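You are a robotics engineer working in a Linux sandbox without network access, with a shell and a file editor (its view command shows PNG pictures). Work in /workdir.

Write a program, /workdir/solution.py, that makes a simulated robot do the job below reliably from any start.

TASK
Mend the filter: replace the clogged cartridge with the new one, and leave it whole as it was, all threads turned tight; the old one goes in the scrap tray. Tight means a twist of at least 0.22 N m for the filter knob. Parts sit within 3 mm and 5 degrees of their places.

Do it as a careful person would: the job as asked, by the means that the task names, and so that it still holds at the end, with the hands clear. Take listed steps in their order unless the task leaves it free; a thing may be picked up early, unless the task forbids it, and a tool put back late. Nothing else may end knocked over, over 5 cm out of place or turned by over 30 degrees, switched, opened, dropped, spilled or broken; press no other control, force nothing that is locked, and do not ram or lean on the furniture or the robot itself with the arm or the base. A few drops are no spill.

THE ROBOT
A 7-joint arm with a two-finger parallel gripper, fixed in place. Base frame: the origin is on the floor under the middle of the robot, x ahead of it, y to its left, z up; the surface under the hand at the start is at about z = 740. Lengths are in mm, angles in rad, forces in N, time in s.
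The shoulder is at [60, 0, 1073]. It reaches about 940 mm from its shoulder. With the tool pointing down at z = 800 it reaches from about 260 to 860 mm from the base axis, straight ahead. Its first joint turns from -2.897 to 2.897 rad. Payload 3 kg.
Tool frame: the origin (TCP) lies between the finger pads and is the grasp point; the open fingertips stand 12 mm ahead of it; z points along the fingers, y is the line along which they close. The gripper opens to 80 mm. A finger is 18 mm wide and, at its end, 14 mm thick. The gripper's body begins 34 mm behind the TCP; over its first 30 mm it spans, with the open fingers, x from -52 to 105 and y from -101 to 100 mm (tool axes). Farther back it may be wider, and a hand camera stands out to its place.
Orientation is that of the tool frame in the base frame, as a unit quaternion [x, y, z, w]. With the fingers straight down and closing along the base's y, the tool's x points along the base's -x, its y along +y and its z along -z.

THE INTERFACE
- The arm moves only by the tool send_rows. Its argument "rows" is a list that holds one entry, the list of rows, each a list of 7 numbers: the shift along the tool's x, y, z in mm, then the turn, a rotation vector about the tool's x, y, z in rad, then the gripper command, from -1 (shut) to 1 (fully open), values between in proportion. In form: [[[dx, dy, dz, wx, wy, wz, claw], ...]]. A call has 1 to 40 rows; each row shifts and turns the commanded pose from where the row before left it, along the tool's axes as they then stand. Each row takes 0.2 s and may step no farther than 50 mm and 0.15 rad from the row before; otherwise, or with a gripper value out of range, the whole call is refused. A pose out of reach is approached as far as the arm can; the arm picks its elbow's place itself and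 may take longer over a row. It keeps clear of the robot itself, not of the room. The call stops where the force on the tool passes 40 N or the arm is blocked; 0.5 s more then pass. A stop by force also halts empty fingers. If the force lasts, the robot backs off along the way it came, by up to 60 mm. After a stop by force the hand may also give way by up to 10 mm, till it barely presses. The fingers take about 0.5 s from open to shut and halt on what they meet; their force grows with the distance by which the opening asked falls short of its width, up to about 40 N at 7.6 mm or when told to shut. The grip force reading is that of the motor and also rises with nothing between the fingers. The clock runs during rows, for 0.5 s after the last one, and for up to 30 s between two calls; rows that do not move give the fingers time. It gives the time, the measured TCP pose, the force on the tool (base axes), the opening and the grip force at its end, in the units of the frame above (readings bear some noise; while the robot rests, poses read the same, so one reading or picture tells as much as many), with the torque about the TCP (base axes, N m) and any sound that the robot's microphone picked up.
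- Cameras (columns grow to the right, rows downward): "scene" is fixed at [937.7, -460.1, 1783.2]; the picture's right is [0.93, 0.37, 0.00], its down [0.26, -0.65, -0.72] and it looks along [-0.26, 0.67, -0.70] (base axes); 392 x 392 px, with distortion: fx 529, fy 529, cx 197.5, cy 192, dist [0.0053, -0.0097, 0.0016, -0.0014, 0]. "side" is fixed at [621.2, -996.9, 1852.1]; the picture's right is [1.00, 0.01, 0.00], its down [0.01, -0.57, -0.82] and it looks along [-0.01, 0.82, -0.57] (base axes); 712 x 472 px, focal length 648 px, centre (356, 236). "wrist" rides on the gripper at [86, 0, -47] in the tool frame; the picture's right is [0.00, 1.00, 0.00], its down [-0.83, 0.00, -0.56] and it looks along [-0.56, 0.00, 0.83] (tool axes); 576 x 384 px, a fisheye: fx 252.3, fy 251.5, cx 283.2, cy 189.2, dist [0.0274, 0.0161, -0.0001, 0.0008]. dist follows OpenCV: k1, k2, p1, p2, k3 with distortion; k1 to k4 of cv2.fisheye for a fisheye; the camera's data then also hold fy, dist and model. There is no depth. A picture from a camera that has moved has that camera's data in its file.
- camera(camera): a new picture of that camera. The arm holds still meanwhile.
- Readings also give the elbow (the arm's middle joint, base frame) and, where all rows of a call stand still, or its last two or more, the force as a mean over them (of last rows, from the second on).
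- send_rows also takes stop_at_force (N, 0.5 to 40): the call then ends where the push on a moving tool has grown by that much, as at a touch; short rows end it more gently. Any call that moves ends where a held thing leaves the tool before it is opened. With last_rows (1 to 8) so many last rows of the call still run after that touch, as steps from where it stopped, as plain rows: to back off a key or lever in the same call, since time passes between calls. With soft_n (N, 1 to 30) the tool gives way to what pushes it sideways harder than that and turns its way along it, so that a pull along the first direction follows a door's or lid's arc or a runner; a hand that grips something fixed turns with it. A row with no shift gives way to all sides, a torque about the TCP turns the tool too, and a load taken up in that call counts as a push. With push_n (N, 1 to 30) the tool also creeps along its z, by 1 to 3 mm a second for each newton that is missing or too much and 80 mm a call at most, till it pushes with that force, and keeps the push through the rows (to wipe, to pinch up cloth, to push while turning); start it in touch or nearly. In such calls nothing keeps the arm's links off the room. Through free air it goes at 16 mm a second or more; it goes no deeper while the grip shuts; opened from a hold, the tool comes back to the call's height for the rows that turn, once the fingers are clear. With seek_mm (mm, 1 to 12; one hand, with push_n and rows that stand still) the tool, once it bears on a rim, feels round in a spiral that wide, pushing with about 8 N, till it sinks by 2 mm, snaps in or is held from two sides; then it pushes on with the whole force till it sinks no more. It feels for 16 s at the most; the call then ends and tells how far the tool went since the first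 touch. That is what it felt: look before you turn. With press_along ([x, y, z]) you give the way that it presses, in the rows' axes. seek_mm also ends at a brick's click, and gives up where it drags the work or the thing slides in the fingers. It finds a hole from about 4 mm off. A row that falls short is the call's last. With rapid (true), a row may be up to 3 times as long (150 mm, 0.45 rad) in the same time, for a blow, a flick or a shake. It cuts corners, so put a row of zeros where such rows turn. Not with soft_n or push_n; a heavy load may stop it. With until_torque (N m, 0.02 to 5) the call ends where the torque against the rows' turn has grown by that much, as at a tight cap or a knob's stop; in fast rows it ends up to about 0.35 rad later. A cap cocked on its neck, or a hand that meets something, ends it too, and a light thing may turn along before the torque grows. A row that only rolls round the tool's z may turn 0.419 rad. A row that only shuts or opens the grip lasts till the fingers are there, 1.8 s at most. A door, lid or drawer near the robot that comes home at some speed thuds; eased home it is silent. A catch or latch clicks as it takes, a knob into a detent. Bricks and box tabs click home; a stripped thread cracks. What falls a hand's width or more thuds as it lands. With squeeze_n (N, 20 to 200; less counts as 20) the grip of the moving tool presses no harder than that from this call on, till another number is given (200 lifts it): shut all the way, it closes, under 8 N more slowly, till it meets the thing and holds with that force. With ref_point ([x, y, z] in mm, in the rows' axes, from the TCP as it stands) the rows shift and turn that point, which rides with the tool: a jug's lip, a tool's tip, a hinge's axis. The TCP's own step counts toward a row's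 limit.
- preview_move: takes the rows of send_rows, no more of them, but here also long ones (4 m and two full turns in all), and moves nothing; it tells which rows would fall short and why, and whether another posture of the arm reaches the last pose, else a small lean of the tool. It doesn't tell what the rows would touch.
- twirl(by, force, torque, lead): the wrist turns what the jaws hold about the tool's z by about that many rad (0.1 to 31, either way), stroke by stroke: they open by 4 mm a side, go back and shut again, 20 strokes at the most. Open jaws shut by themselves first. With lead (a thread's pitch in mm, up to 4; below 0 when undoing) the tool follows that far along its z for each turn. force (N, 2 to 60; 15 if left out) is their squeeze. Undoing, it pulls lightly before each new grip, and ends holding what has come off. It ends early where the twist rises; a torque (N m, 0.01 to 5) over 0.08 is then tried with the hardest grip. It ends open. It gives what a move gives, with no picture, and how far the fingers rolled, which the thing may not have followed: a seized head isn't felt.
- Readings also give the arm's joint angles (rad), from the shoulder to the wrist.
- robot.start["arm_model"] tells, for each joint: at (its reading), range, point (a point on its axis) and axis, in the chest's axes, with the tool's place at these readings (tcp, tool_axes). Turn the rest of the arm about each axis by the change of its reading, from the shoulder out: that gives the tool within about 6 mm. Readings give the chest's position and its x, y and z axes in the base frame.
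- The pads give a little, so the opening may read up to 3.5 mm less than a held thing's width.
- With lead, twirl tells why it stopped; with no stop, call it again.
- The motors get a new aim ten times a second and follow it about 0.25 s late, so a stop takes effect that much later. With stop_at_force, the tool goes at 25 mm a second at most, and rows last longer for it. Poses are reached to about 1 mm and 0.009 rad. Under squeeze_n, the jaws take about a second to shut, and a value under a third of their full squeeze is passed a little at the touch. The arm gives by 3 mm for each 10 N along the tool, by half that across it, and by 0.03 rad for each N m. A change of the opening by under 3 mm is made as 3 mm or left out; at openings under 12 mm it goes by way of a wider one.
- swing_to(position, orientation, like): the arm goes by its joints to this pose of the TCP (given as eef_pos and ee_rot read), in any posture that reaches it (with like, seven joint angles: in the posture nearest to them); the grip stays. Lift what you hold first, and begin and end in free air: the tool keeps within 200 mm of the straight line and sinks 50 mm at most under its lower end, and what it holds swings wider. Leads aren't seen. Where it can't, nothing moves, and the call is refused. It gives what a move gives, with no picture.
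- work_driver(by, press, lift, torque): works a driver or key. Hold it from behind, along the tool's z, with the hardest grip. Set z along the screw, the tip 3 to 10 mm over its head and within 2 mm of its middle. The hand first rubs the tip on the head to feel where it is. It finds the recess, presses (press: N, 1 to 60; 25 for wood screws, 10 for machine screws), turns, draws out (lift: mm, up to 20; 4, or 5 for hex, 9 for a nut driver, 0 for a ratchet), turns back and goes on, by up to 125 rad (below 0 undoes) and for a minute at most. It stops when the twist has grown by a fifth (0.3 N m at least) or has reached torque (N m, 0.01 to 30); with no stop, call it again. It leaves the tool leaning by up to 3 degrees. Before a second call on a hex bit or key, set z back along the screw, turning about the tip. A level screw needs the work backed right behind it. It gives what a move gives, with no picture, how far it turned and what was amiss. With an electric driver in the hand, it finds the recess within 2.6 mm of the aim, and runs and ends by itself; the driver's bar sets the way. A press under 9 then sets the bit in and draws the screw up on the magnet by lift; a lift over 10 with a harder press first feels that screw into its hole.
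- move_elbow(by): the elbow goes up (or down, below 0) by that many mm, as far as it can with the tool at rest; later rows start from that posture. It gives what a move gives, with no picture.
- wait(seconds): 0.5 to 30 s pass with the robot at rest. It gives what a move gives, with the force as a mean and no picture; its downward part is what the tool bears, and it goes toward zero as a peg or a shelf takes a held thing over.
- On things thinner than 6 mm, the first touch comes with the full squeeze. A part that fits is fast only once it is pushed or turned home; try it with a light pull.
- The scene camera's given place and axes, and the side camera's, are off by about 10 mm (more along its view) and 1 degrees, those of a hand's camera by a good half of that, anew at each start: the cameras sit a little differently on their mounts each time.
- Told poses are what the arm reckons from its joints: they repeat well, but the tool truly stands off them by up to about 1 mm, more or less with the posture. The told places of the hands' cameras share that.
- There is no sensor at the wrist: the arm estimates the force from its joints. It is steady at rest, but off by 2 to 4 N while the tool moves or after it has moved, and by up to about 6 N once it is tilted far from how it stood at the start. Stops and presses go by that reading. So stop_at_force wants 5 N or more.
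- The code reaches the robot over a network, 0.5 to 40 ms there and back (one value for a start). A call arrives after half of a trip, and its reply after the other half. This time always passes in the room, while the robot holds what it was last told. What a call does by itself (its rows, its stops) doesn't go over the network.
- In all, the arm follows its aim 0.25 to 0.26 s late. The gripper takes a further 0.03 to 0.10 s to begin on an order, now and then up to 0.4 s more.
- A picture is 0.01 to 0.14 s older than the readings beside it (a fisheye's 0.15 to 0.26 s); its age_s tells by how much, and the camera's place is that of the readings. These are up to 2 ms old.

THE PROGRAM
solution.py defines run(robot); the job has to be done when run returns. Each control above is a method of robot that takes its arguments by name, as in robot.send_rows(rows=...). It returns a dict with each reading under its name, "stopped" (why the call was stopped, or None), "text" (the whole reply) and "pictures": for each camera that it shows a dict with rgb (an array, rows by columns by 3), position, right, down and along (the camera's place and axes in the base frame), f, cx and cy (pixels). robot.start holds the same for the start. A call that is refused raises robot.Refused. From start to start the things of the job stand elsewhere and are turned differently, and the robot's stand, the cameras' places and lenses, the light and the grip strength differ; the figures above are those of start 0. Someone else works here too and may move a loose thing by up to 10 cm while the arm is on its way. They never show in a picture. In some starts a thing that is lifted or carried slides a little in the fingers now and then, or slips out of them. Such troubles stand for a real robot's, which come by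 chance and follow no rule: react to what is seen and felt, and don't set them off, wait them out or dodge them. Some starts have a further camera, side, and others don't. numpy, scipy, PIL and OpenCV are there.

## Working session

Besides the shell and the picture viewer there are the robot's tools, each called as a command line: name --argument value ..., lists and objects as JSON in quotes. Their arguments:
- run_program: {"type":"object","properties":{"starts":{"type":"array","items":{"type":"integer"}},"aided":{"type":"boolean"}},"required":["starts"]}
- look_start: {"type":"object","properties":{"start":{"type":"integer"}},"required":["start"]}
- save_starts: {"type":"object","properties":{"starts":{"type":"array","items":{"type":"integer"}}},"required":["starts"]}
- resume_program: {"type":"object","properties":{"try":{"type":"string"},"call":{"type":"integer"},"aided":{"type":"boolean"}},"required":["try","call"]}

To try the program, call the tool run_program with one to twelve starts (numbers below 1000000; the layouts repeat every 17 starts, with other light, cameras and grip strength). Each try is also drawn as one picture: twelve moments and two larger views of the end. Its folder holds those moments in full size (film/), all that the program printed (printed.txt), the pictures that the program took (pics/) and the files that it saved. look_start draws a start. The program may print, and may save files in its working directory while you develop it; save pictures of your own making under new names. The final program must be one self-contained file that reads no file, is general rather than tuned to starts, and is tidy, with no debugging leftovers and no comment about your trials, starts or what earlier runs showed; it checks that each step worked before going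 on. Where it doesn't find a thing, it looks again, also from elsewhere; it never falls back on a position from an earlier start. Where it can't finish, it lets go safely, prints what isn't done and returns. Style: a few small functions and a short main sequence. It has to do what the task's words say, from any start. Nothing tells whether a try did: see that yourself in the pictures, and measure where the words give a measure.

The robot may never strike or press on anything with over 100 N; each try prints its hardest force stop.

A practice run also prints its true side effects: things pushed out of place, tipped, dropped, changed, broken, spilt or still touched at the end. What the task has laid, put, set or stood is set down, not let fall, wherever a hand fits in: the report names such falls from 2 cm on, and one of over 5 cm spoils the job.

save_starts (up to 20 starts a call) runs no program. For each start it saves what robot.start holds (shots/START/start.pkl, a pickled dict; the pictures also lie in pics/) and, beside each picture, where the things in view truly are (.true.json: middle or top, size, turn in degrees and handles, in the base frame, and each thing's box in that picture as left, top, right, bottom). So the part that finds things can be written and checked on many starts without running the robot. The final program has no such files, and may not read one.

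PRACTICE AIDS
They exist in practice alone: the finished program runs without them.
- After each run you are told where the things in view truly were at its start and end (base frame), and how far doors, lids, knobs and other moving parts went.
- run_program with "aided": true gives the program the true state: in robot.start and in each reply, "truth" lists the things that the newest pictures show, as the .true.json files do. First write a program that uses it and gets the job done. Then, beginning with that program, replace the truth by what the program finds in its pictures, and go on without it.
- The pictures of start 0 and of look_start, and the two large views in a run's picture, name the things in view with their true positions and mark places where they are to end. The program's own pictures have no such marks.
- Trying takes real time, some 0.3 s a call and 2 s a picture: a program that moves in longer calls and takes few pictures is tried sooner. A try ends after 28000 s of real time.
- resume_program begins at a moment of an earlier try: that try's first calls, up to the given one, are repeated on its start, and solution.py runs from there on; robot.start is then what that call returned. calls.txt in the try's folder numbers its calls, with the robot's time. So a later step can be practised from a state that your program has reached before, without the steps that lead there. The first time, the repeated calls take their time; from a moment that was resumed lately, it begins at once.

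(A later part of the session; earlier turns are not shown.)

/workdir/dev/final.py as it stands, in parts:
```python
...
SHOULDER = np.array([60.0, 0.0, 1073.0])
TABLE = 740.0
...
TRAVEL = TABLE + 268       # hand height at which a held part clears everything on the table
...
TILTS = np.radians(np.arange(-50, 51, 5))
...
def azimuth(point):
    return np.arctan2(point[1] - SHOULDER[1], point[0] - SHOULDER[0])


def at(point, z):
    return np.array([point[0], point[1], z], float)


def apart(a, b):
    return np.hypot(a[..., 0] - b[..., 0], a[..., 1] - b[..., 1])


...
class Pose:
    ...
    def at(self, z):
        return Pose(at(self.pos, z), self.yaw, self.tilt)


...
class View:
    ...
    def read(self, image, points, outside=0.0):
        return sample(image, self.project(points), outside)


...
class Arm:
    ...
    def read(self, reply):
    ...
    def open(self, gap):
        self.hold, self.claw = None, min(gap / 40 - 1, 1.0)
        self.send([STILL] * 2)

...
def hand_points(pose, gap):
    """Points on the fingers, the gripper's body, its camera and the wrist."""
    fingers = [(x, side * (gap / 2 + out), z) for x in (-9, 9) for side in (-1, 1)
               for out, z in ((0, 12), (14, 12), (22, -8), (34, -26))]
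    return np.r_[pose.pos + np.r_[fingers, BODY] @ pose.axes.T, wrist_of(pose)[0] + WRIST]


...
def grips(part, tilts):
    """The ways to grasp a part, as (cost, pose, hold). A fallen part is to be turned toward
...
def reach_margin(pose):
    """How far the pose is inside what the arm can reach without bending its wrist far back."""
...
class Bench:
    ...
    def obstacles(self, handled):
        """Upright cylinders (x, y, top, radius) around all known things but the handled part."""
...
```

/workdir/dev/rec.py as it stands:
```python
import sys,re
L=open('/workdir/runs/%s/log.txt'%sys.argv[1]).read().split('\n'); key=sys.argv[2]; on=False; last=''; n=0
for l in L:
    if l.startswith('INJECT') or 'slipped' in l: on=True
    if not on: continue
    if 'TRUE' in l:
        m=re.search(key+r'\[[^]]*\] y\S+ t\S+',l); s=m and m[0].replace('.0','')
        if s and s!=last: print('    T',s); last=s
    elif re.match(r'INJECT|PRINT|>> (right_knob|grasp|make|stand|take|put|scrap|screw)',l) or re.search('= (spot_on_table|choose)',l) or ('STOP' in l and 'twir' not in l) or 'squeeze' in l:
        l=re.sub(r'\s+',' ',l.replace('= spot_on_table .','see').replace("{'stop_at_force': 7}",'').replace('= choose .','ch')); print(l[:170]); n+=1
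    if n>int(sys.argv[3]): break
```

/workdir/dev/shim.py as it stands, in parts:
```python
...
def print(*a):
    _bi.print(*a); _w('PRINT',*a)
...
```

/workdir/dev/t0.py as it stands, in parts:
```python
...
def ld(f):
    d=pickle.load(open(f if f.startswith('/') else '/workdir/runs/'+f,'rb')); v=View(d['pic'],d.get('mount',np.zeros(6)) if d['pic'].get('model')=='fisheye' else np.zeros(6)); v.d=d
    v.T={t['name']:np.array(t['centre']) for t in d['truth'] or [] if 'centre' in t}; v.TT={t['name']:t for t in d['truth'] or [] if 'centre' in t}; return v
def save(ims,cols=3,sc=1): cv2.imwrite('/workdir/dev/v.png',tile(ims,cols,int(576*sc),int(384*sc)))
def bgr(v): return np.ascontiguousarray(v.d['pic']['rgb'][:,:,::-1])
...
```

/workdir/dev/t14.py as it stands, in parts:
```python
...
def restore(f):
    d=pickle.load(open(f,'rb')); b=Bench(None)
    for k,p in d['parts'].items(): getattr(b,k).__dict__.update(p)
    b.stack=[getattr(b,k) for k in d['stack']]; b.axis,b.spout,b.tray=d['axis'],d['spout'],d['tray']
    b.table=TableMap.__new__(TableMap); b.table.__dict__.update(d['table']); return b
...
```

```bash
cd /workdir/dev && cat p1_head.py; cat shim.py; cat build.sh; cat t0.py; cat t14.py
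```

```text
"""Replace the clogged cartridge of the water filter.

The knob is unscrewed and parked, the housing is parked, the old cartridge goes in the scrap
tray, the new one goes on the rod, and housing and knob go back on. Every part is found afresh
with the wrist camera, which is first calibrated on the filter's lid. Lengths are in mm.
"""
from dataclasses import dataclass, field
from itertools import product

import cv2
import numpy as np
from scipy import ndimage
from scipy.optimize import least_squares
from scipy.spatial.transform import Rotation

UP = np.array([0.0, 0.0, 1.0])
SHOULDER = np.array([60.0, 0.0, 1073.0])
TABLE = 740.0
SEAT = TABLE + 24          # floor of the filter base, under housing and cartridge
RING_TOP = TABLE + 33      # blue ring around that floor
LID_TOP = TABLE + 132      # top of the seated housing
ROD_TOP = TABLE + 146
TRAY_FLOOR = TABLE + 4
TRAY_RIM = TABLE + 25
TRAVEL = TABLE + 268       # hand height at which a held part clears everything on the table
PITCH = 1.0                # of the knob's thread
THREAD = 6.0               # how far the knob screws down
KNOB_TOP = LID_TOP + 22    # when it is screwed down
TIGHT = 0.38               # N m, a safe margin over the 0.22 asked for
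SQUEEZE = 30               # N, for carrying
TOUCH = 7                  # N
PLAY = 22                  # by which the fingers open wider than a part
CLEAR = 15                 # by which a carried part passes over things
CLUTTER = 100              # height allowed for unknown things on the table
ATTEMPTS = 10
TURNS = np.radians(np.arange(-100, 196, 10))    # of the hand, that the wrist's range allows
TILTS = np.radians(np.arange(-50, 51, 5))
SKEWS = np.radians([0, -12, 12, -24, 24, -36, 36])    # of the hand against a lying part
STILL = (0, 0, 0, 0, 0, 0)
EDGE_BIAS = 0.45           # px by which blur moves the outline of a dark part inward


class Trouble(Exception):
    """A step went wrong in a way that another attempt may mend."""


# ---------------------------------------------------------------- geometry

def heading(angle):
    return np.array([np.cos(angle), np.sin(angle), 0.0])


def azimuth(point):
    return np.arctan2(point[1] - SHOULDER[1], point[0] - SHOULDER[0])


def at(point, z):
    return np.array([point[0], point[1], z], float)


def apart(a, b):
    return np.hypot(a[..., 0] - b[..., 0], a[..., 1] - b[..., 1])


def turned(vector, angle):
    return Rotation.from_rotvec(angle * UP).apply(vector)


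def arc(radius, z, first=-165, last=165, count=12):
    angle = np.radians(np.linspace(first, last, count))
    return np.stack([radius * np.cos(angle), radius * np.sin(angle), np.full(count, z)], -1)


def band(radius, *heights):
    return np.concatenate([arc(radius, z, -70, 70, 7) for z in heights])


def flanks(radius, *heights):
    return np.concatenate([arc(radius, z, -90, 90, 2) for z in heights])


def grid(centre, half, step):
    steps = np.arange(-half, half + step / 2, step)
    x, y = np.meshgrid(steps, steps, indexing="ij")
    return centre + np.stack([x, y, 0 * x], -1)


def area(centre, half):
    return grid(centre, half, 2.0 if half < 350 else 4.0).reshape(-1, 3)


def ramp(value, low, high):
    return np.clip((value - low) / (high - low), 0, 1)


def lean_of(yaw, tilt):
    """The rotation vector that swings downward fingertips by tilt toward the heading yaw."""
    return tilt * np.cross(heading(yaw), UP)


def tool_axes(yaw, lean):
    """Fingers down and closing across the heading yaw, then turned by the rotation vector lean."""
    return (Rotation.from_rotvec(lean) * Rotation.from_euler("ZY", [yaw, np.pi])).as_matrix()


def lean_toward(direction):
    """The level rotation vector that turns UP into direction."""
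    pivot = np.cross(UP, direction)
    return pivot / (np.linalg.norm(pivot) + 1e-9) * np.arctan2(np.linalg.norm(pivot), direction[2])


def lean_axes(pose):
    """Axes of a part whose pose is (x, y, z of its top's middle, lean about x, lean about y)."""
    return Rotation.from_rotvec([pose[3], pose[4], 0.0]).as_matrix()


# ---------------------------------------------------------------- the parts

@dataclass
class Shape:
    """A round part as cameras see it, measured from the middle of its top."""
    profile: list              # (radius, z) of the coloured rim whose outline is fitted
    marks: list                # (colour, present, points), with x toward the camera
    colour: str = "blue"
    cover: tuple = None        # (radius, low, high) of a cylinder that hides some of the rim
    ripple: float = 0.0        # how far the rim strays from a circle
    least: float = 0.55        # share of the outline that has to be seen


LID_PROFILE = [(27, 0), (29, -2), (29, -8)]
CAP_PROFILE = [(21.7, 0), (22, -0.3), (22, -7.7)]
CAP_MARKS = [("blue", True, np.r_[arc(14.5, 0), arc(19.5, 0)]),
             ("blue", False, arc(27, -2, 60, 300)),
             ("dark", True, arc(4, 0) + [3, 0, 0])]
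KNOBBED_MARKS = [("blue", True, arc(25.5, -0.5, -100, 100)),
                 ("blue", False, np.r_[arc(35, -3, 60, 120, 6), arc(35, -3, 240, 300, 6),
                                       arc(33, -12, -50, 50, 6)]),
                 ("blue", False, arc(12, 0, 80, 280))]
RING_PROFILE = [(36, 0), (36, -7.5)]

KNOBBED_LID = Shape(LID_PROFILE, KNOBBED_MARKS, cover=(21, 0, 24))
WHOLE_FILTER = Shape(LID_PROFILE, KNOBBED_MARKS + [
    ("dark", True, arc(12, 17)),
    ("blue", True, arc(34, RING_TOP - LID_TOP - 2, -50, 50)),
    ("blue", False, arc(49, SEAT - LID_TOP, -80, 80))])
LID = Shape(LID_PROFILE, [("blue", True, np.r_[arc(16, 0), arc(26, 0)]),
                          ("blue", False, np.r_[arc(34, -2, 60, 300), arc(33, -12, -50, 50, 6)])])
OLD_CAP = Shape(CAP_PROFILE, CAP_MARKS + [("brown", True, arc(21, -35, -45, 45))])
NEW_CAP = Shape(CAP_PROFILE, CAP_MARKS + [("brown", False, arc(21, -35, -45, 45)),
                                          ("blue", False, arc(21, -35, -45, 45))])
BARE_RING = Shape(RING_PROFILE, [("blue", True, arc(33.5, 0, -110, 110)),
                                 ("blue", False, arc(43, -8, -110, 110)),
                                 ("blue", False, arc(18, -9, -35, 35))])
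FILLED_RING = Shape(RING_PROFILE, [("blue", True, arc(33.5, 0, -80, 80)),
                                   ("blue", False, arc(43, -8, -90, 90)),
                                   ("blue", False, arc(22, 14, -45, 45))], cover=(24, 0, 92))
KNOB_PROFILE = [(17.6, -3), (17.6, -14.5)]
KNOB = Shape(KNOB_PROFILE,
             [("black", True, np.r_[arc(8, 0), arc(14, -3)]),
              ("blue", False, arc(12, 0)),
              ("black", False, np.r_[arc(25, -3, 60, 300), arc(26, -16, -60, 60, 6)])],
             colour="black", ripple=1.8, least=0.6)
KNOB_ON_LID = Shape(KNOB_PROFILE, [("soot", True, np.r_[arc(8, 0), arc(14, -3)]),
                                   ("soot", False, arc(23, -3, 60, 300))])
LYING_MARKS = [("bluish", True, band(22, -3.5)), ("bluish", True, band(22, -94.5)),
               ("blue", False, band(21, -10, -88)), ("bluish", False, flanks(26, -4, -94)),
               ("teal", False, flanks(27, -30, -68))]
LYING_OLD = Shape(CAP_PROFILE, LYING_MARKS + [("brown", True, band(21, -30, -68))])
LYING_NEW = Shape(CAP_PROFILE, LYING_MARKS + [("brown", False, band(21, -30, -68)),
                                              ("bluish", False, band(21, -30, -68))])
LYING_HOUSING = Shape(LID_PROFILE, [
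    ("bluish", True, band(29, -3)), ("bluish", False, flanks(33, -2, -6)),
    ("teal", True, flanks(22, -45, -70, -95)), ("teal", False, flanks(32, -45, -70, -95)),
    ("blue", False, band(28, -35))])
LYING_KNOB = Shape(KNOB_PROFILE, [
    ("black", True, flanks(14, -5, -9, -12)), ("black", True, flanks(7, -3, -10, -19)),
    ("black", False, flanks(15, -18, -20)), ("black", False, flanks(22, -6, -12)),
    ("black", False, flanks(4, 4)), ("black", False, flanks(4, -26))], colour="black")
SPOUT = np.array([(47, 78), (58, 94), (72, 100), (86, 94), (96, 80), (99, 68)], float)  # radius, z


@dataclass(eq=False)
class Part:
    """A part to be handled, with its top and its axis (zero if in doubt) as last seen."""
    name: str
    shape: Shape
    lying: Shape
    width: float
    height: float
    depth: float               # of the grasp point under its top
    home: float                # height of its top when it is set on the filter
    top: np.ndarray = None
    up: np.ndarray = field(default_factory=UP.copy)
    spin: float = 0.0          # by which the hand has turned it

    @property
    def upright(self):
        return self.up[2] > 0.9

    @property
    def middle(self):
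        return self.top - self.up * self.height / 2

    @property
    def opening(self):
        """Of the fingers, to go round it."""
        return min(self.width + PLAY, 80) if abs(self.up[2]) > 0.9 else 80

    def doubt(self):
        """Stop counting on the part being upright."""
        self.up, self.spin = 0 * UP if self.upright else self.up, 0.0


@dataclass
class Pose:
    """A pose of the hand; see tool_axes and lean_of."""
    pos: np.ndarray
    yaw: float
    tilt: float = 0.0

    @property
    def lean(self):
        return lean_of(self.yaw, self.tilt)

    @property
    def axes(self):
        return tool_axes(self.yaw, self.lean)

    def at(self, z):
        return Pose(at(self.pos, z), self.yaw, self.tilt)


@dataclass
class Hold:
    """A part in the hand."""
    part: Part
    offset: np.ndarray         # of its top, in tool axes
    tilt: float                # of the hand, at which the part is upright
    turn: float = 0.0          # from there to the tilt at which the part is to be set down

    def points(self):
        """Points on the part, in tool axes."""
        radius, height = self.part.width / 2, self.part.height
        points = np.concatenate([arc(r, z) for r in (radius, radius / 2)
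                                 for z in (0, -height / 2, -height)])
        return self.offset + points @ Pose(UP, 0.0, self.tilt).axes

    def resting(self, floor, yaw):
        """The pose of the hand in which the part rests on the point floor."""
        pose = Pose(floor, yaw, self.tilt + self.turn)
        points = self.points() @ pose.axes.T
        pose.pos = floor - at(points.mean(0), points[:, 2].min())
        return pose


# ======== development shim ========
import pickle as _pk, traceback as _tb, time as _time, builtins as _bi
_log=open('log.txt','w')
def _w(*a):
    _bi.print(*a,file=_log); _log.flush()
def print(*a):
    _bi.print(*a); _w('PRINT',*a)
np.set_printoptions(precision=2,suppress=True,linewidth=200)
_SH={'filter knob':'K','clear filter housing':'H','clogged cartridge':'O','cartridge':'N','scrap tray':'T'}
class _Proxy:
    def __init__(s,r): s.r=r; s.start=r.start; s.Refused=r.Refused; s.n=0; s.last=r.start
    def __getattr__(s,name):
        f=getattr(s.r,name)
        def g(**kw):
            s.n+=1
            try: r=f(**kw)
            except s.Refused as e: _w('REFUSED',name,e); raise
            o={k:v for k,v in kw.items() if k!='rows'}
            if 'rows' in kw: R=np.array(kw['rows'][0]); o=f"{len(R)}r {R[:,:3].sum(0).round(1)} c{R[-1,6]:.2f} {o or ''}"
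            if name=='preview_move': _w('  #%d preview'%s.n,r['text']); return r
            extra=[l for l in r['text'].split('\n') if not l.startswith(('mean force','t:','eef_pos','ee_rot','wrist_','finger_','joint','elbow','chest','truth')) and l.strip() and name!='camera' and (r['stopped'] or '~~')[:20] not in l]
            if name=='camera': _w('  #%d'%s.n,'camera',kw['camera'])
            else: s.last=r; _w('  #%d'%s.n,name[:4],o,'t%.1f'%r['t'],r['eef_pos'],'F',r['wrist_force'],'Tz',r['wrist_torque'][2],'gap',r['finger_gap'],'STOP '+r['stopped'].replace('the force on the tool changed by as much as was asked','touch').split('; the commanded')[0][:150] if r['stopped'] else '',' | '.join(extra)[:300])
            if name=='camera':
                pic=r['pictures'][kw['camera']]
                _pk.dump(dict(pic=pic,truth=r.get('truth'),p=np.array(s.last['eef_pos']),R=Rotation.from_quat(s.last['ee_rot']).as_matrix(),gap=s.last['finger_gap'],mount=_B[0].arm.mount if _B else np.zeros(6)),open('c%03d.pkl'%s.n,'wb'))
                if r.get('truth'): _w('     TRUE',' '.join('%s%s y%s t%s'%(_SH[t['name']],t['centre'],t.get('yaw'),t.get('tilt')) for t in r['truth'] if t['name'] in _SH and 'centre' in t))
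            return r
        return g
_B=[]
def _dump():
    b=_B[0]; parts={k:getattr(b,k) for k in ('knob','housing','old','new')}; name=lambda p:[k for k,v in parts.items() if v is p][0]; h=b.arm.hold
    _pk.dump(dict(parts={k:{a:x for a,x in p.__dict__.items() if a not in('shape','lying')} for k,p in parts.items()},stack=[name(p) for p in b.stack],axis=b.axis,spout=b.spout,tray=b.tray,wound=b.wound,
        table=b.table and b.table.__dict__,mount=b.arm.mount,claw=b.arm.claw,hold=h and (name(h.part),h.offset,h.tilt,h.turn)),open('state%03d.st'%b.arm.robot.n,'wb'))
def _restore(robot,f):
    d=_pk.load(open(f,'rb')); b=Bench(Arm(_Proxy(robot)))
    for k,p in d['parts'].items(): getattr(b,k).__dict__.update(p)
    b.stack=[getattr(b,k) for k in d['stack']]; b.axis,b.spout,b.tray=d['axis'],d['spout'],d['tray']
    b.wound=d.get('wound',0.0); b.table=TableMap.__new__(TableMap); b.table.__dict__.update(d['table']); b.arm.mount=d['mount']; b.arm.claw=d['claw']
    if d['hold']: b.arm.hold=Hold(getattr(b,d['hold'][0]),*d['hold'][1:])
    return b
def _short(x):
    if isinstance(x,(Part,)): return x.name
    if isinstance(x,Shape): return [k for k,v in globals().items() if v is x][0]
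    if isinstance(x,list) and x and isinstance(x[0],Pose): return ' '.join('%.0f'%(p.pos[2]-740) for p in x)
    if isinstance(x,Hold): return 'Hold(%s %s tilt %.0f turn %.0f)'%(x.part.name,x.offset.round(1),np.degrees(x.tilt),np.degrees(x.turn))
    if isinstance(x,(Bench,Arm,View,list)) or callable(x) or hasattr(x,'__next__'): return '.'
    if isinstance(x,np.ndarray) and x.shape==(40,3): return 'rim%s'%x.mean(0).round(1)
    if isinstance(x,np.ndarray) and x.size>8: return '[..]'
    if isinstance(x,Pose): return 'Pose(%s yaw-az %.0f tilt %.0f)'%(x.pos.round(1),np.degrees(x.yaw-azimuth(x.pos)),np.degrees(x.tilt))
    if isinstance(x,tuple): return '('+','.join(_short(y) for y in x)+')'
    return str(x)
def _wrap(f,enter=False,after=None):
    import functools
    @functools.wraps(f)
    def g(*a,**k):
        if enter: _w('>>',f.__name__,*[_short(x) for x in a]); _dump()
        r=f(*a,**k)
        if not enter: _w('   =',f.__name__,*[_short(x) for x in a],'->',_short(r),after(*a) if after else '')
        return r
    return g
for _n in 'survey take_off scrap put_on screw_on screw_down tighten unscrew free_hand park put_on_rod stand grasp right_knob look_down_on make_room'.split():
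    if _n in globals(): globals()[_n]=_wrap(globals()[_n],True)
for _n in 'calibrate spot_tray spout_heading spot_on_rod spot_on_table spot_lying spot_dropped_knob find_filter'.split():
    if _n in globals(): globals()[_n]=_wrap(globals()[_n])
find_filter=_wrap(find_filter.__wrapped__,after=lambda b,*a:b.axis)
check_hold=_wrap(check_hold,after=lambda arm,*a:'offset %s tilt %.1f'%(arm.hold.offset,np.degrees(arm.hold.tilt)))
Bench.choose=_wrap(Bench.choose); Bench.low_way=_wrap(Bench.low_way,after=lambda b,g:''); Bench.free_spot=_wrap(Bench.free_spot)
_init=Bench.__init__
def _i(s,arm): _init(s,arm); _B.append(s)
Bench.__init__=_i
_run=run
def run(robot):
    t=_time.time()
    try: _run(_Proxy(robot))
    except Exception: _w(_tb.format_exc()); raise
    finally: _w('real %.0f s, cpu %.0f'%(_time.time()-t,_time.process_time()))
#!/bin/bash
cd /workdir/dev
cat p1_head.py p2_vision.py p3_arm.py p4_job.py > final.py
if [ "$1" = final ]; then cp final.py ../solution.py; else cat final.py shim.py $2 > ../solution.py; fi
python -c "compile(open('/workdir/solution.py').read(),'s','exec')"; wc -l final.py
import pickle,glob,json,time,sys
exec(open('/workdir/dev/final.py').read())
sys.path.insert(0,'/workdir/dev'); from mont import tile
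np.set_printoptions(precision=1,suppress=True,linewidth=200)
def ld(f):
    d=pickle.load(open(f if f.startswith('/') else '/workdir/runs/'+f,'rb')); v=View(d['pic'],d.get('mount',np.zeros(6)) if d['pic'].get('model')=='fisheye' else np.zeros(6)); v.d=d
    v.T={t['name']:np.array(t['centre']) for t in d['truth'] or [] if 'centre' in t}; v.TT={t['name']:t for t in d['truth'] or [] if 'centre' in t}; return v
def save(ims,cols=3,sc=1): cv2.imwrite('/workdir/dev/v.png',tile(ims,cols,int(576*sc),int(384*sc)))
def bgr(v): return np.ascontiguousarray(v.d['pic']['rgb'][:,:,::-1])
def grey(m): return np.repeat((m*255).astype(np.uint8)[...,None],3,2)
def zoomto(v,im,c,h=75,n=300):
    u=v.project(np.array(c,float)); r=np.linalg.norm(v.project(np.array(c,float)+h*v.axes[:,0])-u); k=n/2/r
    return cv2.warpAffine(im,np.array([[k,0,n/2-u[0]*k],[0,k,n/2-u[1]*k]]),(n,n),flags=cv2.INTER_CUBIC)
def sheet(ims,c):
    ims=list(ims)
    while len(ims)%c: ims.append(ims[0]*0)
    cv2.imwrite('/workdir/dev/v.png',np.vstack([np.hstack(ims[i:i+c]) for i in range(0,len(ims),c)]))
def shares(v,shape,top,up):
    return [round(float(mark_scores(v,Shape(shape.profile,[m]),np.array([top],float),up)[0]),2) for m in shape.marks]
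exec(open('/workdir/dev/t0.py').read())
import re
_sl=spot_lying
def spot_lying(*a):
    global S; r=_sl(*a); S=r[0]; return r
class R: pass
def restore(f):
    d=pickle.load(open(f,'rb')); b=Bench(None)
    for k,p in d['parts'].items(): getattr(b,k).__dict__.update(p)
    b.stack=[getattr(b,k) for k in d['stack']]; b.axis,b.spout,b.tray=d['axis'],d['spout'],d['tray']
    b.table=TableMap.__new__(TableMap); b.table.__dict__.update(d['table']); return b
if __name__=='__main__':
  for d in sorted(glob.glob('/workdir/runs/018*')):
    t=open(d+'/log.txt').read()
    for n in re.findall(r'#(\d+) camera',t[t.find('EXP'):]) if 'EXP' in t else []:
        v=ld(d+'/c%03d.pkl'%int(n)); k=v.TT.get('filter knob'); b=restore(sorted(glob.glob(d+'/state*'))[-1]); S=0
        b.knob.up=0*UP; b.stack=[b.old,b.housing]; b.knob.top=b.axis
        r=spot_on_table(b,b.knob,v)
        print(d.split('_')[1],n,'z%.0f'%(v.pos[2]-740),k and (k['centre'],k['tilt']),'->',r and ((r[0]-(r[1] if r[1].any() else UP)*11).round(),r[1]),'%.2f'%S)
```

```bash
cd /workdir/dev && ls ../runs/049_start81009/ | head -80; grep -n "PRINT\|>> " ../runs/049_start81009/log.txt | tail -50; python rec.py 049_start81009 117 50
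```

```text
c002.pkl
c003.pkl
c007.pkl
c010.pkl
c012.pkl
c014.pkl
c016.pkl
c018.pkl
c020.pkl
c022.pkl
c024.pkl
c027.pkl
c031.pkl
c035.pkl
c046.pkl
c053.pkl
c057.pkl
c065.pkl
c072.pkl
c074.pkl
c078.pkl
c088.pkl
c090.pkl
c094.pkl
c101.pkl
c108.pkl
c110.pkl
c115.pkl
c123.pkl
c127.pkl
c130.pkl
c133.pkl
c136.pkl
c139.pkl
c142.pkl
c145.pkl
c148.pkl
c151.pkl
c154.pkl
c157.pkl
c160.pkl
c163.pkl
c166.pkl
c169.pkl
c172.pkl
c175.pkl
calls.txt
film
film.png
log.txt
pics
printed.txt
solution.py
state000.st
state027.st
state031.st
state042.st
state043.st
state046.st
state050.st
state060.st
state061.st
state065.st
state069.st
state081.st
state084.st
state086.st
state096.st
state101.st
state108.st
state117.st
state118.st
state119.st
state121.st
state123.st
state127.st
state128.st
state130.st
state133.st
state134.st
191:>> put_on . new cartridge
207:>> grasp . new cartridge
209:>> put_on_rod .
213:PRINT Trying to fit the new cartridge: the new cartridge slipped out of the fingers
214:>> free_hand .
217:>> put_on . new cartridge
224:>> look_down_on . new cartridge
232:PRINT Trying to fit the new cartridge: there is no room for the hand with the new cartridge
233:>> free_hand .
235:>> make_room . new cartridge
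236:>> put_on . new cartridge
243:>> look_down_on . new cartridge
250:PRINT Trying to fit the new cartridge: there is no room for the hand with the new cartridge
251:>> free_hand .
253:>> make_room . new cartridge
254:>> put_on . new cartridge
261:>> look_down_on . new cartridge
268:PRINT Trying to fit the new cartridge: there is no room for the hand with the new cartridge
269:>> free_hand .
271:>> make_room . new cartridge
272:>> put_on . new cartridge
279:>> look_down_on . new cartridge
286:PRINT Trying to fit the new cartridge: there is no room for the hand with the new cartridge
287:>> free_hand .
289:>> make_room . new cartridge
290:>> put_on . new cartridge
297:>> look_down_on . new cartridge
304:PRINT Trying to fit the new cartridge: there is no room for the hand with the new cartridge
305:>> free_hand .
307:>> make_room . new cartridge
308:>> put_on . new cartridge
315:>> look_down_on . new cartridge
322:PRINT Trying to fit the new cartridge: there is no room for the hand with the new cartridge
323:>> free_hand .
325:>> make_room . new cartridge
326:>> put_on . new cartridge
333:>> look_down_on . new cartridge
340:PRINT Trying to fit the new cartridge: there is no room for the hand with the new cartridge
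341:>> free_hand .
343:>> make_room . new cartridge
344:>> put_on . new cartridge
351:>> look_down_on . new cartridge
358:PRINT Trying to fit the new cartridge: there is no room for the hand with the new cartridge
359:>> free_hand .
361:>> make_room . new cartridge
362:>> put_on . new cartridge
369:>> look_down_on . new cartridge
376:PRINT Trying to fit the new cartridge: there is no room for the hand with the new cartridge
377:>> free_hand .
379:PRINT Not done: fit the new cartridge, put the housing on, screw the knob on, see that the clogged cartridge is still in the tray
PRINT Trying to scrap the clogged cartridge: the clogged cartridge slipped out of the fingers
>> scrap . clogged cartridge
 ch clogged cartridge . -> (Pose([704.3 301.3 856. ] yaw-az 0 tilt 0),Hold(clogged cartridge [-0. 0. -6.] tilt 0 turn 0)) 
>> grasp . clogged cartridge
 #97 send 2r [0. 0. 0.] c-1.00 {'squeeze_n': 30} t357.9 [704.9, 301.7, 856.5] F [-0.4, 0.5, 0.0] Tz 0.14 gap 41.9 
 ch clogged cartridge . -> (Pose([483.5 461.8 857.5] yaw-az -22 tilt 0)) 
>> stand . [478.74 467.38 744. ]
 #103 send 18r [ 0.4 -0.1 52.7] c-1.00 t377.4 [479.8, 468.3, 836.5] F [-1.1, 0.5, -0.3] Tz 0.13 gap 41.9 STOP stopped in row 15: touch 
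 see clogged cartridge . -> ([480.29 469.14 838. ],[0. 0. 1.]) 
>> put_on . new cartridge
 see new cartridge . -> ([862.17 263.44 838. ],[0. 0. 1.]) 
 ch new cartridge . -> (Pose([862.2 263.4 832. ] yaw-az 160 tilt -20),Hold(new cartridge [ 2.1 -0. -5.6] tilt -20 turn 0)) 
 see new cartridge . -> ([860.96 263.3 838. ],[0. 0. 1.]) 
>> grasp . new cartridge
 #118 send 2r [0. 0. 0.] c-1.00 {'squeeze_n': 30} t410.3 [860.8, 263.5, 832.5] F [-1.2, 2.1, -0.8] Tz -0.02 gap 42.6 
>> put_on_rod .
 ch new cartridge . -> (Pose([704.6 301.2 856.5] yaw-az 153 tilt -20)) 
 #119 send 37r [ -92.2 -32.6 -205.4] c-1.00 t414.1 [818.0, 273.8, 954.9] F [1.4, -0.3, -2.3] Tz 0.13 gap 9.6 STOP stopped in row 15: the held thing left the tool heard: t
PRINT Trying to fit the new cartridge: the new cartridge slipped out of the fingers
>> put_on . new cartridge
 see new cartridge . -> ([836.63 387.79 762. ],[0.15 0.99 0. ]) 
 see new cartridge . -> ([847.59 390.2 762. ],[ 0.31 0.95 -0. ]) 
PRINT Trying to fit the new cartridge: there is no room for the hand with the new cartridge
>> make_room . new cartridge
>> put_on . new cartridge
 see new cartridge . -> ([844.1 389.39 762. ],[0.29 0.96 0. ]) 
 see new cartridge . -> ([845.93 390.45 762. ],[ 0.3 0.95 -0. ]) 
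PRINT Trying to fit the new cartridge: there is no room for the hand with the new cartridge
>> make_room . new cartridge
>> put_on . new cartridge
 see new cartridge . -> ([843.24 389.49 762. ],[ 0.29 0.96 -0. ]) 
 see new cartridge . -> ([846.26 389.98 762. ],[ 0.3 0.95 -0. ]) 
PRINT Trying to fit the new cartridge: there is no room for the hand with the new cartridge
>> make_room . new cartridge
>> put_on . new cartridge
 see new cartridge . -> ([843.67 389.36 762. ],[0.28 0.96 0. ]) 
 see new cartridge . -> ([847.66 390.32 762. ],[0.31 0.95 0. ]) 
PRINT Trying to fit the new cartridge: there is no room for the hand with the new cartridge
>> make_room . new cartridge
>> put_on . new cartridge
 see new cartridge . -> ([844.39 389.32 762. ],[0.29 0.96 0. ]) 
 see new cartridge . -> ([847.57 390.04 762. ],[0.31 0.95 0. ]) 
PRINT Trying to fit the new cartridge: there is no room for the hand with the new cartridge
>> make_room . new cartridge
>> put_on . new cartridge
 see new cartridge . -> ([843.14 389.47 762. ],[ 0.29 0.96 -0. ]) 
 see new cartridge . -> ([846.14 390.4 762. ],[ 0.3 0.95 -0. ]) 
PRINT Trying to fit the new cartridge: there is no room for the hand with the new cartridge
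>> make_room . new cartridge
>> put_on . new cartridge
 see new cartridge . -> ([843.19 389.29 762. ],[ 0.29 0.96 -0. ]) 
```

```bash
cd /workdir/dev && cat p2_vision.py
```

```text
# ---------------------------------------------------------------- seeing

class View:
    """One picture with its camera's geometry and its colour maps."""

    def __init__(self, picture, mount=np.zeros(6)):
        self.focal = np.array([picture["f"], picture.get("fy", picture["f"])])
        self.centre = np.array([picture["cx"], picture["cy"]])
        self.dist = np.array(picture.get("dist", np.zeros(5)), float)
        self.fisheye = picture.get("model") == "fisheye"
        axes = np.array([picture["right"], picture["down"], picture["along"]], float).T
        self.told = np.array(picture["position"], float), Rotation.from_matrix(axes).as_matrix()
        self.remount(mount)
        raw = np.asarray(picture["rgb"], np.float32)
        self.rgb = cv2.GaussianBlur(raw, (0, 0), 0.7)
        red, green, blue = np.moveaxis(self.rgb, -1, 0)
        value = self.rgb.max(-1)
        rows, columns = value.shape
        centre = np.s_[: rows * 2 // 3, columns // 5: -columns // 5]
        bright = np.percentile(value[centre], 60)
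        cool, cold = (green - red) / (green + red + 8), (blue - red) / (blue + red + 20)
        colder, shade = cold - np.median(cold[centre]), value / bright
        self.contrast = {"blue": raw[..., 2] - raw[..., 0],
                         "black": 800 * np.clip(colder, 0, 0.1)
                         - 60 * np.log(np.clip(raw.mean(-1) / bright, 0.12, 0.55))}
        self.colour = {"blue": ramp(cold, 0.04, 0.17),
                       "bluish": ramp(colder, 0.12, 0.22),
                       "dark": ramp(shade, 0.62, 0.42),
                       "black": np.maximum(ramp(shade, 0.42, 0.3),
                                           ramp(colder, 0.025, 0.06) * ramp(shade, 0.95, 0.75)),
                       "brown": ramp(-cool, 0.11, 0.2),
                       "teal": ramp(cool - np.median(cool[centre]), 0.02, 0.045),
                       "red": ramp((red - green) / (red + green + 20), 0.27, 0.35)
                       * ramp(blue / (green + 1), 0.45, 0.6)}
        v, u = np.indices(value.shape)
        u, v = (u - self.centre[0]) / self.focal[0], (v - self.centre[1]) / self.focal[1]
        self.colour["black"] *= (np.hypot(u, v) < 1.08) & (v < 0.27)    # not lens rim or pads
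        self.colour["soot"] = self.colour["black"] * (1 - self.colour["blue"])

    def remount(self, mount):
        """Correct the told camera pose by a shift and a turn in the camera's own axes."""
        self.pos = self.told[0] + self.told[1] @ mount[:3]
        self.axes = self.told[1] @ Rotation.from_rotvec(mount[3:]).as_matrix()

    def project(self, points):
        x, y, z = np.moveaxis((points - self.pos) @ self.axes, -1, 0)
        k = self.dist
        if self.fisheye:
            radius = np.hypot(x, y) + 1e-9
            angle = np.arctan2(radius, z)
            q = angle ** 2
            gain = angle * (1 + q * (k[0] + q * (k[1] + q * (k[2] + q * k[3])))) / radius
            u, v = x * gain, y * gain
        else:
            x, y = np.clip(np.array([x, y]) / np.maximum(z, 1e-3), -1.5, 1.5)
            q = x * x + y * y
            gain = 1 + q * (k[0] + q * (k[1] + q * k[4]))
            u = x * gain + 2 * k[2] * x * y + k[3] * (q + 2 * x * x)
            v = y * gain + 2 * k[3] * x * y + k[2] * (q + 2 * y * y)
        return np.stack([u, v], -1) * self.focal + self.centre

    def read(self, image, points, outside=0.0):
        return sample(image, self.project(points), outside)


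def sample(image, pixels, outside):
    return ndimage.map_coordinates(image, [pixels[..., 1], pixels[..., 0]], order=1, cval=outside)


def mark_scores(view, shape, tops, up=UP):
    """How well the picture's colours agree with the shape at each of these places."""
    across = np.cross(up, view.pos - tops)
    across /= np.linalg.norm(across, axis=1, keepdims=True) + 1e-9
    frames = np.stack([np.cross(across, up), across, 0 * across + up], 1)
    scores = np.ones(len(tops))
    for colour, present, points in shape.marks:
        live = scores > 0.1
        share = view.read(view.colour[colour], tops[live, None] + points @ frames[live]).mean(1)
        scores[live] *= share if present else 1 - share
    return scores


def likely(view, shape, tops):
    """Those places near which the picture has the shape's colour at all."""
    if not len(tops):
        return tops
    size = int(2 * shape.profile[-1][0] * view.focal[0] / max(view.pos[2] - tops[0, 2], 40)) + 3
    nearby = cv2.dilate(view.colour[shape.colour], np.ones((size, size), np.uint8))
    return tops[view.read(nearby, tops) > 0.6]


def spot(view, shape, tops, least=0.25):
    """The best few of these places for the top of the upright shape, as (score, place)."""
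    tops = likely(view, shape, tops)
    scores = mark_scores(view, shape, tops)
    found = []
    while len(found) < 4 and len(scores) and scores.max() > least:
        best = tops[scores.argmax()]
        found.append((scores.max(), best))
        scores[apart(tops, best) < 25] = 0
    return found


def spot_lying(view, shape, tops):
    """The score, the top and the axis that best fit the shape lying on its side."""
    tops, angles = likely(view, shape, tops), np.radians(np.arange(0, 360, 10))
    if not len(tops):
        return 0.0, None, None
    scores = np.array([mark_scores(view, shape, tops, heading(angle)) for angle in angles])
    turn, place = np.unravel_index(scores.argmax(), scores.shape)
    tops = grid(tops[place], 5, 1.0).reshape(-1, 3)
    angles = angles[turn] + np.radians(np.arange(-20, 21, 1))
    scores = np.array([mark_scores(view, shape, tops, heading(angle)) for angle in angles])
    weights = (scores / scores.max()) ** 12
    weights /= weights.sum()
    return scores.max(), weights.sum(0) @ tops, heading(weights.sum(1) @ angles)


def spot_dropped_knob(view, cells, allowed):
    """The top and the axis of the knob, whichever way it lies, or None. The axis is zero where
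    the dome is up, since a knob that leans on its hub then looks much like an upright one."""
    black = allowed & (view.read(view.colour["black"] - view.colour["red"], cells) > 0.7)
    labels, count = ndimage.label(ndimage.binary_opening(black, iterations=3))
    blobs = [cells[labels == label] for label in range(1, count + 1)]
    middles = [blob.mean(0) for blob in blobs
               if 90 < len(blob) < 340 and apart(blob, blob.mean(0)).max() < 26]
    if not middles:
        return None
    middle = min(middles, key=lambda middle: apart(middle, view.pos))
    shade, spots = view.rgb.mean(-1) + 4, grid(at(middle, TABLE + 22), 6, 0.5).reshape(-1, 1, 3)
    hubs = np.percentile(view.read(shade, spots + arc(7.5, 0), 1.0), 20, axis=1)
    holes = view.read(shade, spots + arc(1.5, 0), 1.0).mean(1) / hubs
    if holes.min() < 0.45:
        return at(spots[holes.argmin(), 0], TABLE), -UP
    score, top, up = spot_lying(view, LYING_KNOB, area(middle, 16))
    return (top, up) if score > 0.55 else (at(middle, TABLE + 22), 0 * UP)


def outline(profile, eye, count=72):
    """The points of a turned profile that form its outline as seen from eye."""
    angle = np.arange(count) * 2 * np.pi / count
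    corners = np.array([(0, profile[0][1]), *profile, (0, profile[-1][1])], float)
    radius, z = corners[:-1, :1], corners[:-1, 1:]
    out, rise = np.diff(corners, axis=0).T[:, :, None]
    across = eye[0] * np.cos(angle) + eye[1] * np.sin(angle)
    facing = out * (eye[2] - z) - rise * (across - radius) > 0
    corner, turn = np.nonzero(facing[:-1] != facing[1:])
    radius, z = corners[corner + 1].T
    return np.stack([radius * np.cos(angle[turn]), radius * np.sin(angle[turn]), z], -1)


def behind(points, eye, radius, low, high):
    """Which points a cylinder on the z axis hides from eye."""
    hidden = False
    for height in np.linspace(low, high, 12):
        along = np.clip((height - points[..., 2:]) / (eye[2] - points[..., 2:]), 0, 1)
        hidden |= (apart(points + along * (eye - points), UP) < radius) & (along[..., 0] > 0)
    return hidden


def trace(view, shape, pose, reach):
    """Edges within reach px of the shape's outline: its points, the edges, their normals, and
    the number of points that were tried."""
    axes = lean_axes(pose)
    eye = (view.pos - pose[:3]) @ axes
    points = outline(shape.profile, eye)
    if shape.cover:
        points = points[~behind(points, eye, *shape.cover)]
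    pixels = view.project(points @ axes.T + pose[:3])
    along = view.project((points + np.cross(UP, points) / 200) @ axes.T + pose[:3]) - pixels
    along /= np.linalg.norm(along, axis=1, keepdims=True) + 1e-9
    middle = view.project(pose[:3] + axes[:, 2] * np.mean(shape.profile, 0)[1])
    normals = along[:, ::-1] * [1, -1]
    normals *= np.sign(((pixels - middle) * normals).sum(1, keepdims=True))
    offsets = np.arange(-reach - 3, reach + 3.1, 0.25)
    lines = pixels[:, None] + offsets[:, None] * normals[:, None]
    values = np.mean([sample(view.contrast[shape.colour], lines + side * along[:, None], np.nan)
                      for side in (-1.5, 0, 1.5)], 0)
    drop = -4 * ndimage.gaussian_filter1d(np.nan_to_num(values), 4, order=1)[:, 12:-12]
    peak = drop.argmax(1).clip(1, drop.shape[1] - 2)
    before, best, after = (drop[np.arange(len(peak)), peak + k] for k in (-1, 0, 1))
    good = np.isfinite(values).all(1) & (best > 3.5) & (best >= np.maximum(before, after))
    shift = offsets[12 + peak] + (before - after) / np.minimum(before - 2 * best + after, -1e-6) / 8
    edges = pixels + (shift + EDGE_BIAS)[:, None] * normals
    return points[good], edges[good], normals[good], len(points)


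def misfit(view, pose, traced):
    points, edges, normals, _ = traced
    return ((view.project(points @ lean_axes(pose).T + pose[:3]) - edges) * normals).sum(1)


def fit(view, shape, pose, slack):
    """Refine a pose on the picture's edges; slack is how far each of its numbers may be off.
    Gives the pose and the share of the outline that then lies on an edge."""
    pose, slack = np.r_[pose, 0, 0][:5], np.array(slack, float)
    ripple = shape.ripple * view.focal[0] / np.linalg.norm(view.pos - pose[:3])
    moves = np.zeros(5)
    for reach in (7, 4, 2.5):
        traced = trace(view, shape, pose + moves * slack, reach + ripple)
        moves = least_squares(
            lambda m: np.r_[misfit(view, pose + m * slack, traced), 0.5 * m], moves,
            loss="soft_l1" if reach > 5 else "cauchy", f_scale=reach / 5 + 2 * ripple).x
    pose = pose + moves * slack
    return pose, (np.abs(misfit(view, pose, traced)) < 1 + ripple).sum() / max(traced[3], 12)


def measure(view, shape, tops):
    """The exact middle of the upright shape's top among these level places, or None."""
    for _, rough in spot(view, shape, tops, least=0.55):
        pose, share = fit(view, shape, rough, (5, 5, 0 if shape.ripple else 1, 0, 0))
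        if share >= shape.least and abs(pose[2] - rough[2]) < 0.06 * (view.pos[2] - rough[2]):
            top = fit(view, shape, at(pose, rough[2]), (5, 5, 0, 0, 0))[0][:3]
            if mark_scores(view, shape, top[None])[0] > 0.4:
                return top
    return None


def calibrate(views, lids):
    """The wrist camera's true mount and the lid's place, from its rough places in the views."""
    pixels = [view.project(lid) for view, lid in zip(views, lids)]

    def solve(errors, start, scale):
        def total(x):
            for view in views:
                view.remount(x[:6])
            return np.concatenate([*errors(np.r_[x[6:], LID_TOP, 0, 0]), x[:3] / 15, x[3:6] / 0.03])
        x = least_squares(total, start, loss="soft_l1", f_scale=scale, x_scale="jac").x
        total(x)
        return x

    x = solve(lambda pose: [view.project(pose[:3]) - pixel for view, pixel in zip(views, pixels)],
              np.r_[np.zeros(6), np.median(lids, 0)[:2]], 1.0)
    for reach in (7, 4, 3, 2.5):
        traces = [trace(view, KNOBBED_LID, np.r_[x[6:], LID_TOP, 0, 0], reach) for view in views]
        x = solve(lambda pose: [misfit(v, pose, t) for v, t in zip(views, traces)], x, reach / 10)
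    pose = np.r_[x[6:], LID_TOP, 0, 0]
    near = sum((np.abs(misfit(v, pose, t)) < 1.3).sum() for v, t in zip(views, traces))
    return x[:6], pose[:3], near / sum(t[3] for t in traces)


def spout_heading(views, axis):
    """The direction from the filter's axis in which all views show the edges of the spout."""
    headings = np.array([heading(angle) for angle in np.radians(np.arange(0, 360, 2))])
    points = at(axis, TABLE) + headings[:, None] * SPOUT[:, :1] + UP * SPOUT[:, 1:]
    edges = 0
    for view in views:
        slope = ndimage.gaussian_gradient_magnitude(np.log(view.rgb.sum(-1) + 10), 1.0)
        edges += np.log(view.read(cv2.GaussianBlur(slope, (0, 0), 1.0), points, 0.01) + 0.005)
    return headings[edges.mean(1).argmax()]


def spot_tray(view, centre, half):
    """Points all round the rim of the red tray in the square around centre, or None."""
    cells = grid(at(centre, TRAY_RIM - 3), half, 3.0)
    red = (view.read(view.colour["red"], cells) > 0.5).astype(np.uint8)
    red = cv2.morphologyEx(red, cv2.MORPH_OPEN, np.ones((2, 2), np.uint8))
    rim, least = None, np.inf
    for contour in cv2.findContours(red, cv2.RETR_EXTERNAL, cv2.CHAIN_APPROX_SIMPLE)[0]:
        box = cv2.minAreaRect(contour)
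        off = np.abs(3.0 * np.sort(box[1]) - [112, 142]).max()
        if off < min(least, 28) and cv2.contourArea(contour) > 0.5 * np.prod(box[1]):
            corners = cells[0, 0] + np.c_[3.0 * cv2.boxPoints(box)[:, ::-1], np.full(4, 3.0)]
            rim = np.linspace(corners, np.roll(corners, 1, 0), 10, endpoint=False).reshape(-1, 3)
            least = off
    return rim


class TableMap:
    """The table around the filter: how far each cell is from clutter, and the line where the
    boards behind it begin. What the known cylinders (place, radius, top) hide is no clutter."""
    STEP = 4.0

    def __init__(self, view, axis, known=()):
        self.cells = grid(at(axis, TABLE), 440, self.STEP)
        rgb = np.stack([view.read(view.rgb[..., k], self.cells) for k in range(3)], -1)
        rgb = cv2.GaussianBlur(rgb, (0, 0), 0.8)
        total = rgb.sum(-1) + 1
        tint = rgb / total[..., None]
        around = (np.abs(apart(self.cells, axis) - 130) < 50) & (total > 60)
        usual = np.median(tint[around], 0)
        rough = ndimage.gaussian_gradient_magnitude(np.log(total), 0.8) / self.STEP
        bare = (np.abs(tint - usual).sum(-1) < 0.035) & (rough < 0.016) & (total > 60)
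        bare = ndimage.binary_opening(ndimage.binary_closing(bare), iterations=2)
        labels, _ = ndimage.label(bare)
        sizes = np.bincount(labels[around], minlength=2)
        sizes[0] = 0
        bare = np.isin(labels, np.nonzero(sizes > 0.1 * sizes.max())[0])
        offsets = self.cells[bare] - at(axis, TABLE)
        normals = [heading(a) for a in azimuth(axis) + np.radians(np.arange(-80, 81))]
        depths = np.arange(60, 340, self.STEP)
        counts = np.array([np.histogram(offsets @ normal, depths)[0] for normal in normals], float)
        drops = -ndimage.gaussian_filter1d(counts, 1.5, axis=1, order=1, mode="nearest")
        turn, depth = np.unravel_index(drops.argmax(), drops.shape)
        self.behind = normals[turn]
        self.wall = axis @ self.behind + depths[depth]
        for place, radius, top in known:
            foot = at(place, 0)
            bare |= behind(self.cells - foot, view.pos - foot, radius, TABLE, top)
        bare &= self.before(self.cells) > 0
        self.room = self.STEP * (ndimage.distance_transform_edt(bare)
                                 - ndimage.distance_transform_edt(~bare))

    def before(self, points):
        """How far points are in front of the boards' foot."""
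        return self.wall - points @ self.behind

    def room_at(self, points):
        return sample(self.room, (points - self.cells[0, 0])[..., 1::-1] / self.STEP, -99.0)
```

```bash
cd /workdir/dev && cat > t34.py <<'EOF'
exec(open('/workdir/dev/t14.py').read().split("if __name__")[0])
b=restore('/workdir/runs/049_start81009/state133.st'); p=b.new
p.top,p.up=np.array([847.59,390.2,762.]),np.array([.31,.95,0]); p.up/=np.linalg.norm(p.up)
print('axis',b.axis,'spout',b.spout,'behind',b.table.behind,'before mid',b.table.before(p.middle),'az',np.degrees(azimuth(p.middle)),'reach',apart(p.middle,SHOULDER))
posts=b.obstacles(p); rows=[]
for cost,pose,hold in grips(p,TILTS):
    points,others=hand_points(pose,p.opening),posts[apart(posts,pose.pos)>15]
    gaps=np.maximum(apart(points[:,None],others)-others[:,3],points[:,2:]-others[:,2])
    before,above=b.table.before(points),points[:,2]-TABLE
    r=[gaps.min(),(before+.5*above).min(),reach_margin(pose)+10,reach_margin(pose.at(TRAVEL))+10]
    rows.append((min(r),*r,np.degrees(pose.yaw-azimuth(pose.pos)),np.degrees(pose.tilt),*pose.pos,cost,np.unravel_index(gaps.argmin(),gaps.shape)[0],np.unravel_index(gaps.argmin(),gaps.shape)[1],(before+.5*above).argmin()))
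rows=np.array(sorted(rows,reverse=True)); print(len(rows)); print(rows[:25])
v=ld('049_start81009/c130.pkl'); v2=ld('049_start81009/c127.pkl')
save([bgr(v),bgr(v2)],2,1.4)
EOF
python t34.py
```

```text
axis [704.8 301.2 862. ] spout [ 1.  -0.2  0. ] behind [0.7 0.7 0. ] before mid 70.33239712507282 az 23.983126828733074 reach 845.3746041478856
234
[[ -4.5  -4.5  90.   52.2  76.7 193.9 -35.  820.9 308.4 762.   12.6 104.    0.    9. ]
 [ -5.5  -5.5  83.3  15.1  16.9  37.9  15.  820.9 308.4 762.    8.7  97.    3.    1. ]
 [ -5.5  -5.5  83.1  24.7  30.3  37.9  20.  820.9 308.4 762.    8.9  96.    3.    1. ]
 [ -5.6  -5.6  67.8   8.4   8.9  49.9  15.  820.9 308.4 762.    7.   14.    0.   16. ]
 [ -5.7  -5.7  89.9  35.   43.1  13.9  20.  820.9 308.4 762.   12.3  92.    5.    5. ]
 [ -5.7  -5.7  77.4  35.   43.1 193.9 -20.  820.9 308.4 762.   12.   26.    5.  116. ]
 [ -6.   -6.   71.9  16.2  19.9  49.9  20.  820.9 308.4 762.    7.3  14.    0.   16. ]
 [ -6.   -6.   52.8   0.2  -0.7  61.9  15.  820.9 308.4 762.    8.7  73.    6.   16. ]
 [ -6.2  -6.2  81.3   4.3   2.9  37.9  10.  820.9 308.4 762.    8.4  97.    3.   16. ]
 [ -6.3  -6.3  73.6  28.8  39.9  49.9  30.  820.9 308.4 762.    7.9  14.    0.    1. ]
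 [ -6.4  -6.4  73.8  33.7  48.8  49.9  35.  820.9 308.4 762.    8.2  14.    0.    1. ]
 [ -6.5  -6.5  94.   20.1  22.9  25.9  15.  820.9 308.4 762.   10.3  95.    4.    1. ]
 [ -6.6  -6.6  56.5   5.6   7.3  61.9  20.  820.9 308.4 762.    8.9  14.    0.   16. ]
 [ -6.7  -6.7  94.3   7.8   7.   25.9  10.  820.9 308.4 762.   10.1  95.    4.    1. ]
 [ -6.7  -6.7  83.   33.2  42.8  37.9  25.  820.9 308.4 762.    9.2  96.    3.    1. ]
 [ -7.   -7.   83.   40.4  54.5  37.9  30.  820.9 308.4 762.    9.5  96.    3.    1. ]
 [ -7.2  -7.2  89.8  53.2  72.1 193.9 -30.  820.9 308.4 762.   12.4  25.    3.    9. ]
 [ -7.4  -7.4  50.7  -3.7   1.3  73.9  30.  820.9 308.4 762.   11.2  14.    3.   16. ]
 [ -7.4  -7.4  93.6  40.5  52.3  25.9  25.  820.9 308.4 762.   10.9  94.    4.    1. ]
 [ -7.4  -7.4  47.7  -4.8  -2.7  73.9  25.  820.9 308.4 762.   10.9  14.    3.   16. ]
 [ -7.5  -7.5  89.8  45.   58.2  13.9  25.  820.9 308.4 762.   12.6  71.    5.    5. ]
 [ -7.5  -7.5  87.7  45.   58.2 193.9 -25.  820.9 308.4 762.   12.2  49.    5.  116. ]
 [ -7.5  -7.5  63.7  -0.3  -2.5  49.9  10.  820.9 308.4 762.    6.7  98.    2.   16. ]
 [ -7.6  -7.6  60.2  10.2  14.8  61.9  25.  820.9 308.4 762.    9.2  14.    0.   16. ]
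 [ -7.6  -7.6  83.2  46.4  65.2  37.9  35.  820.9 308.4 762.    9.9 103.    1.    1. ]]
```

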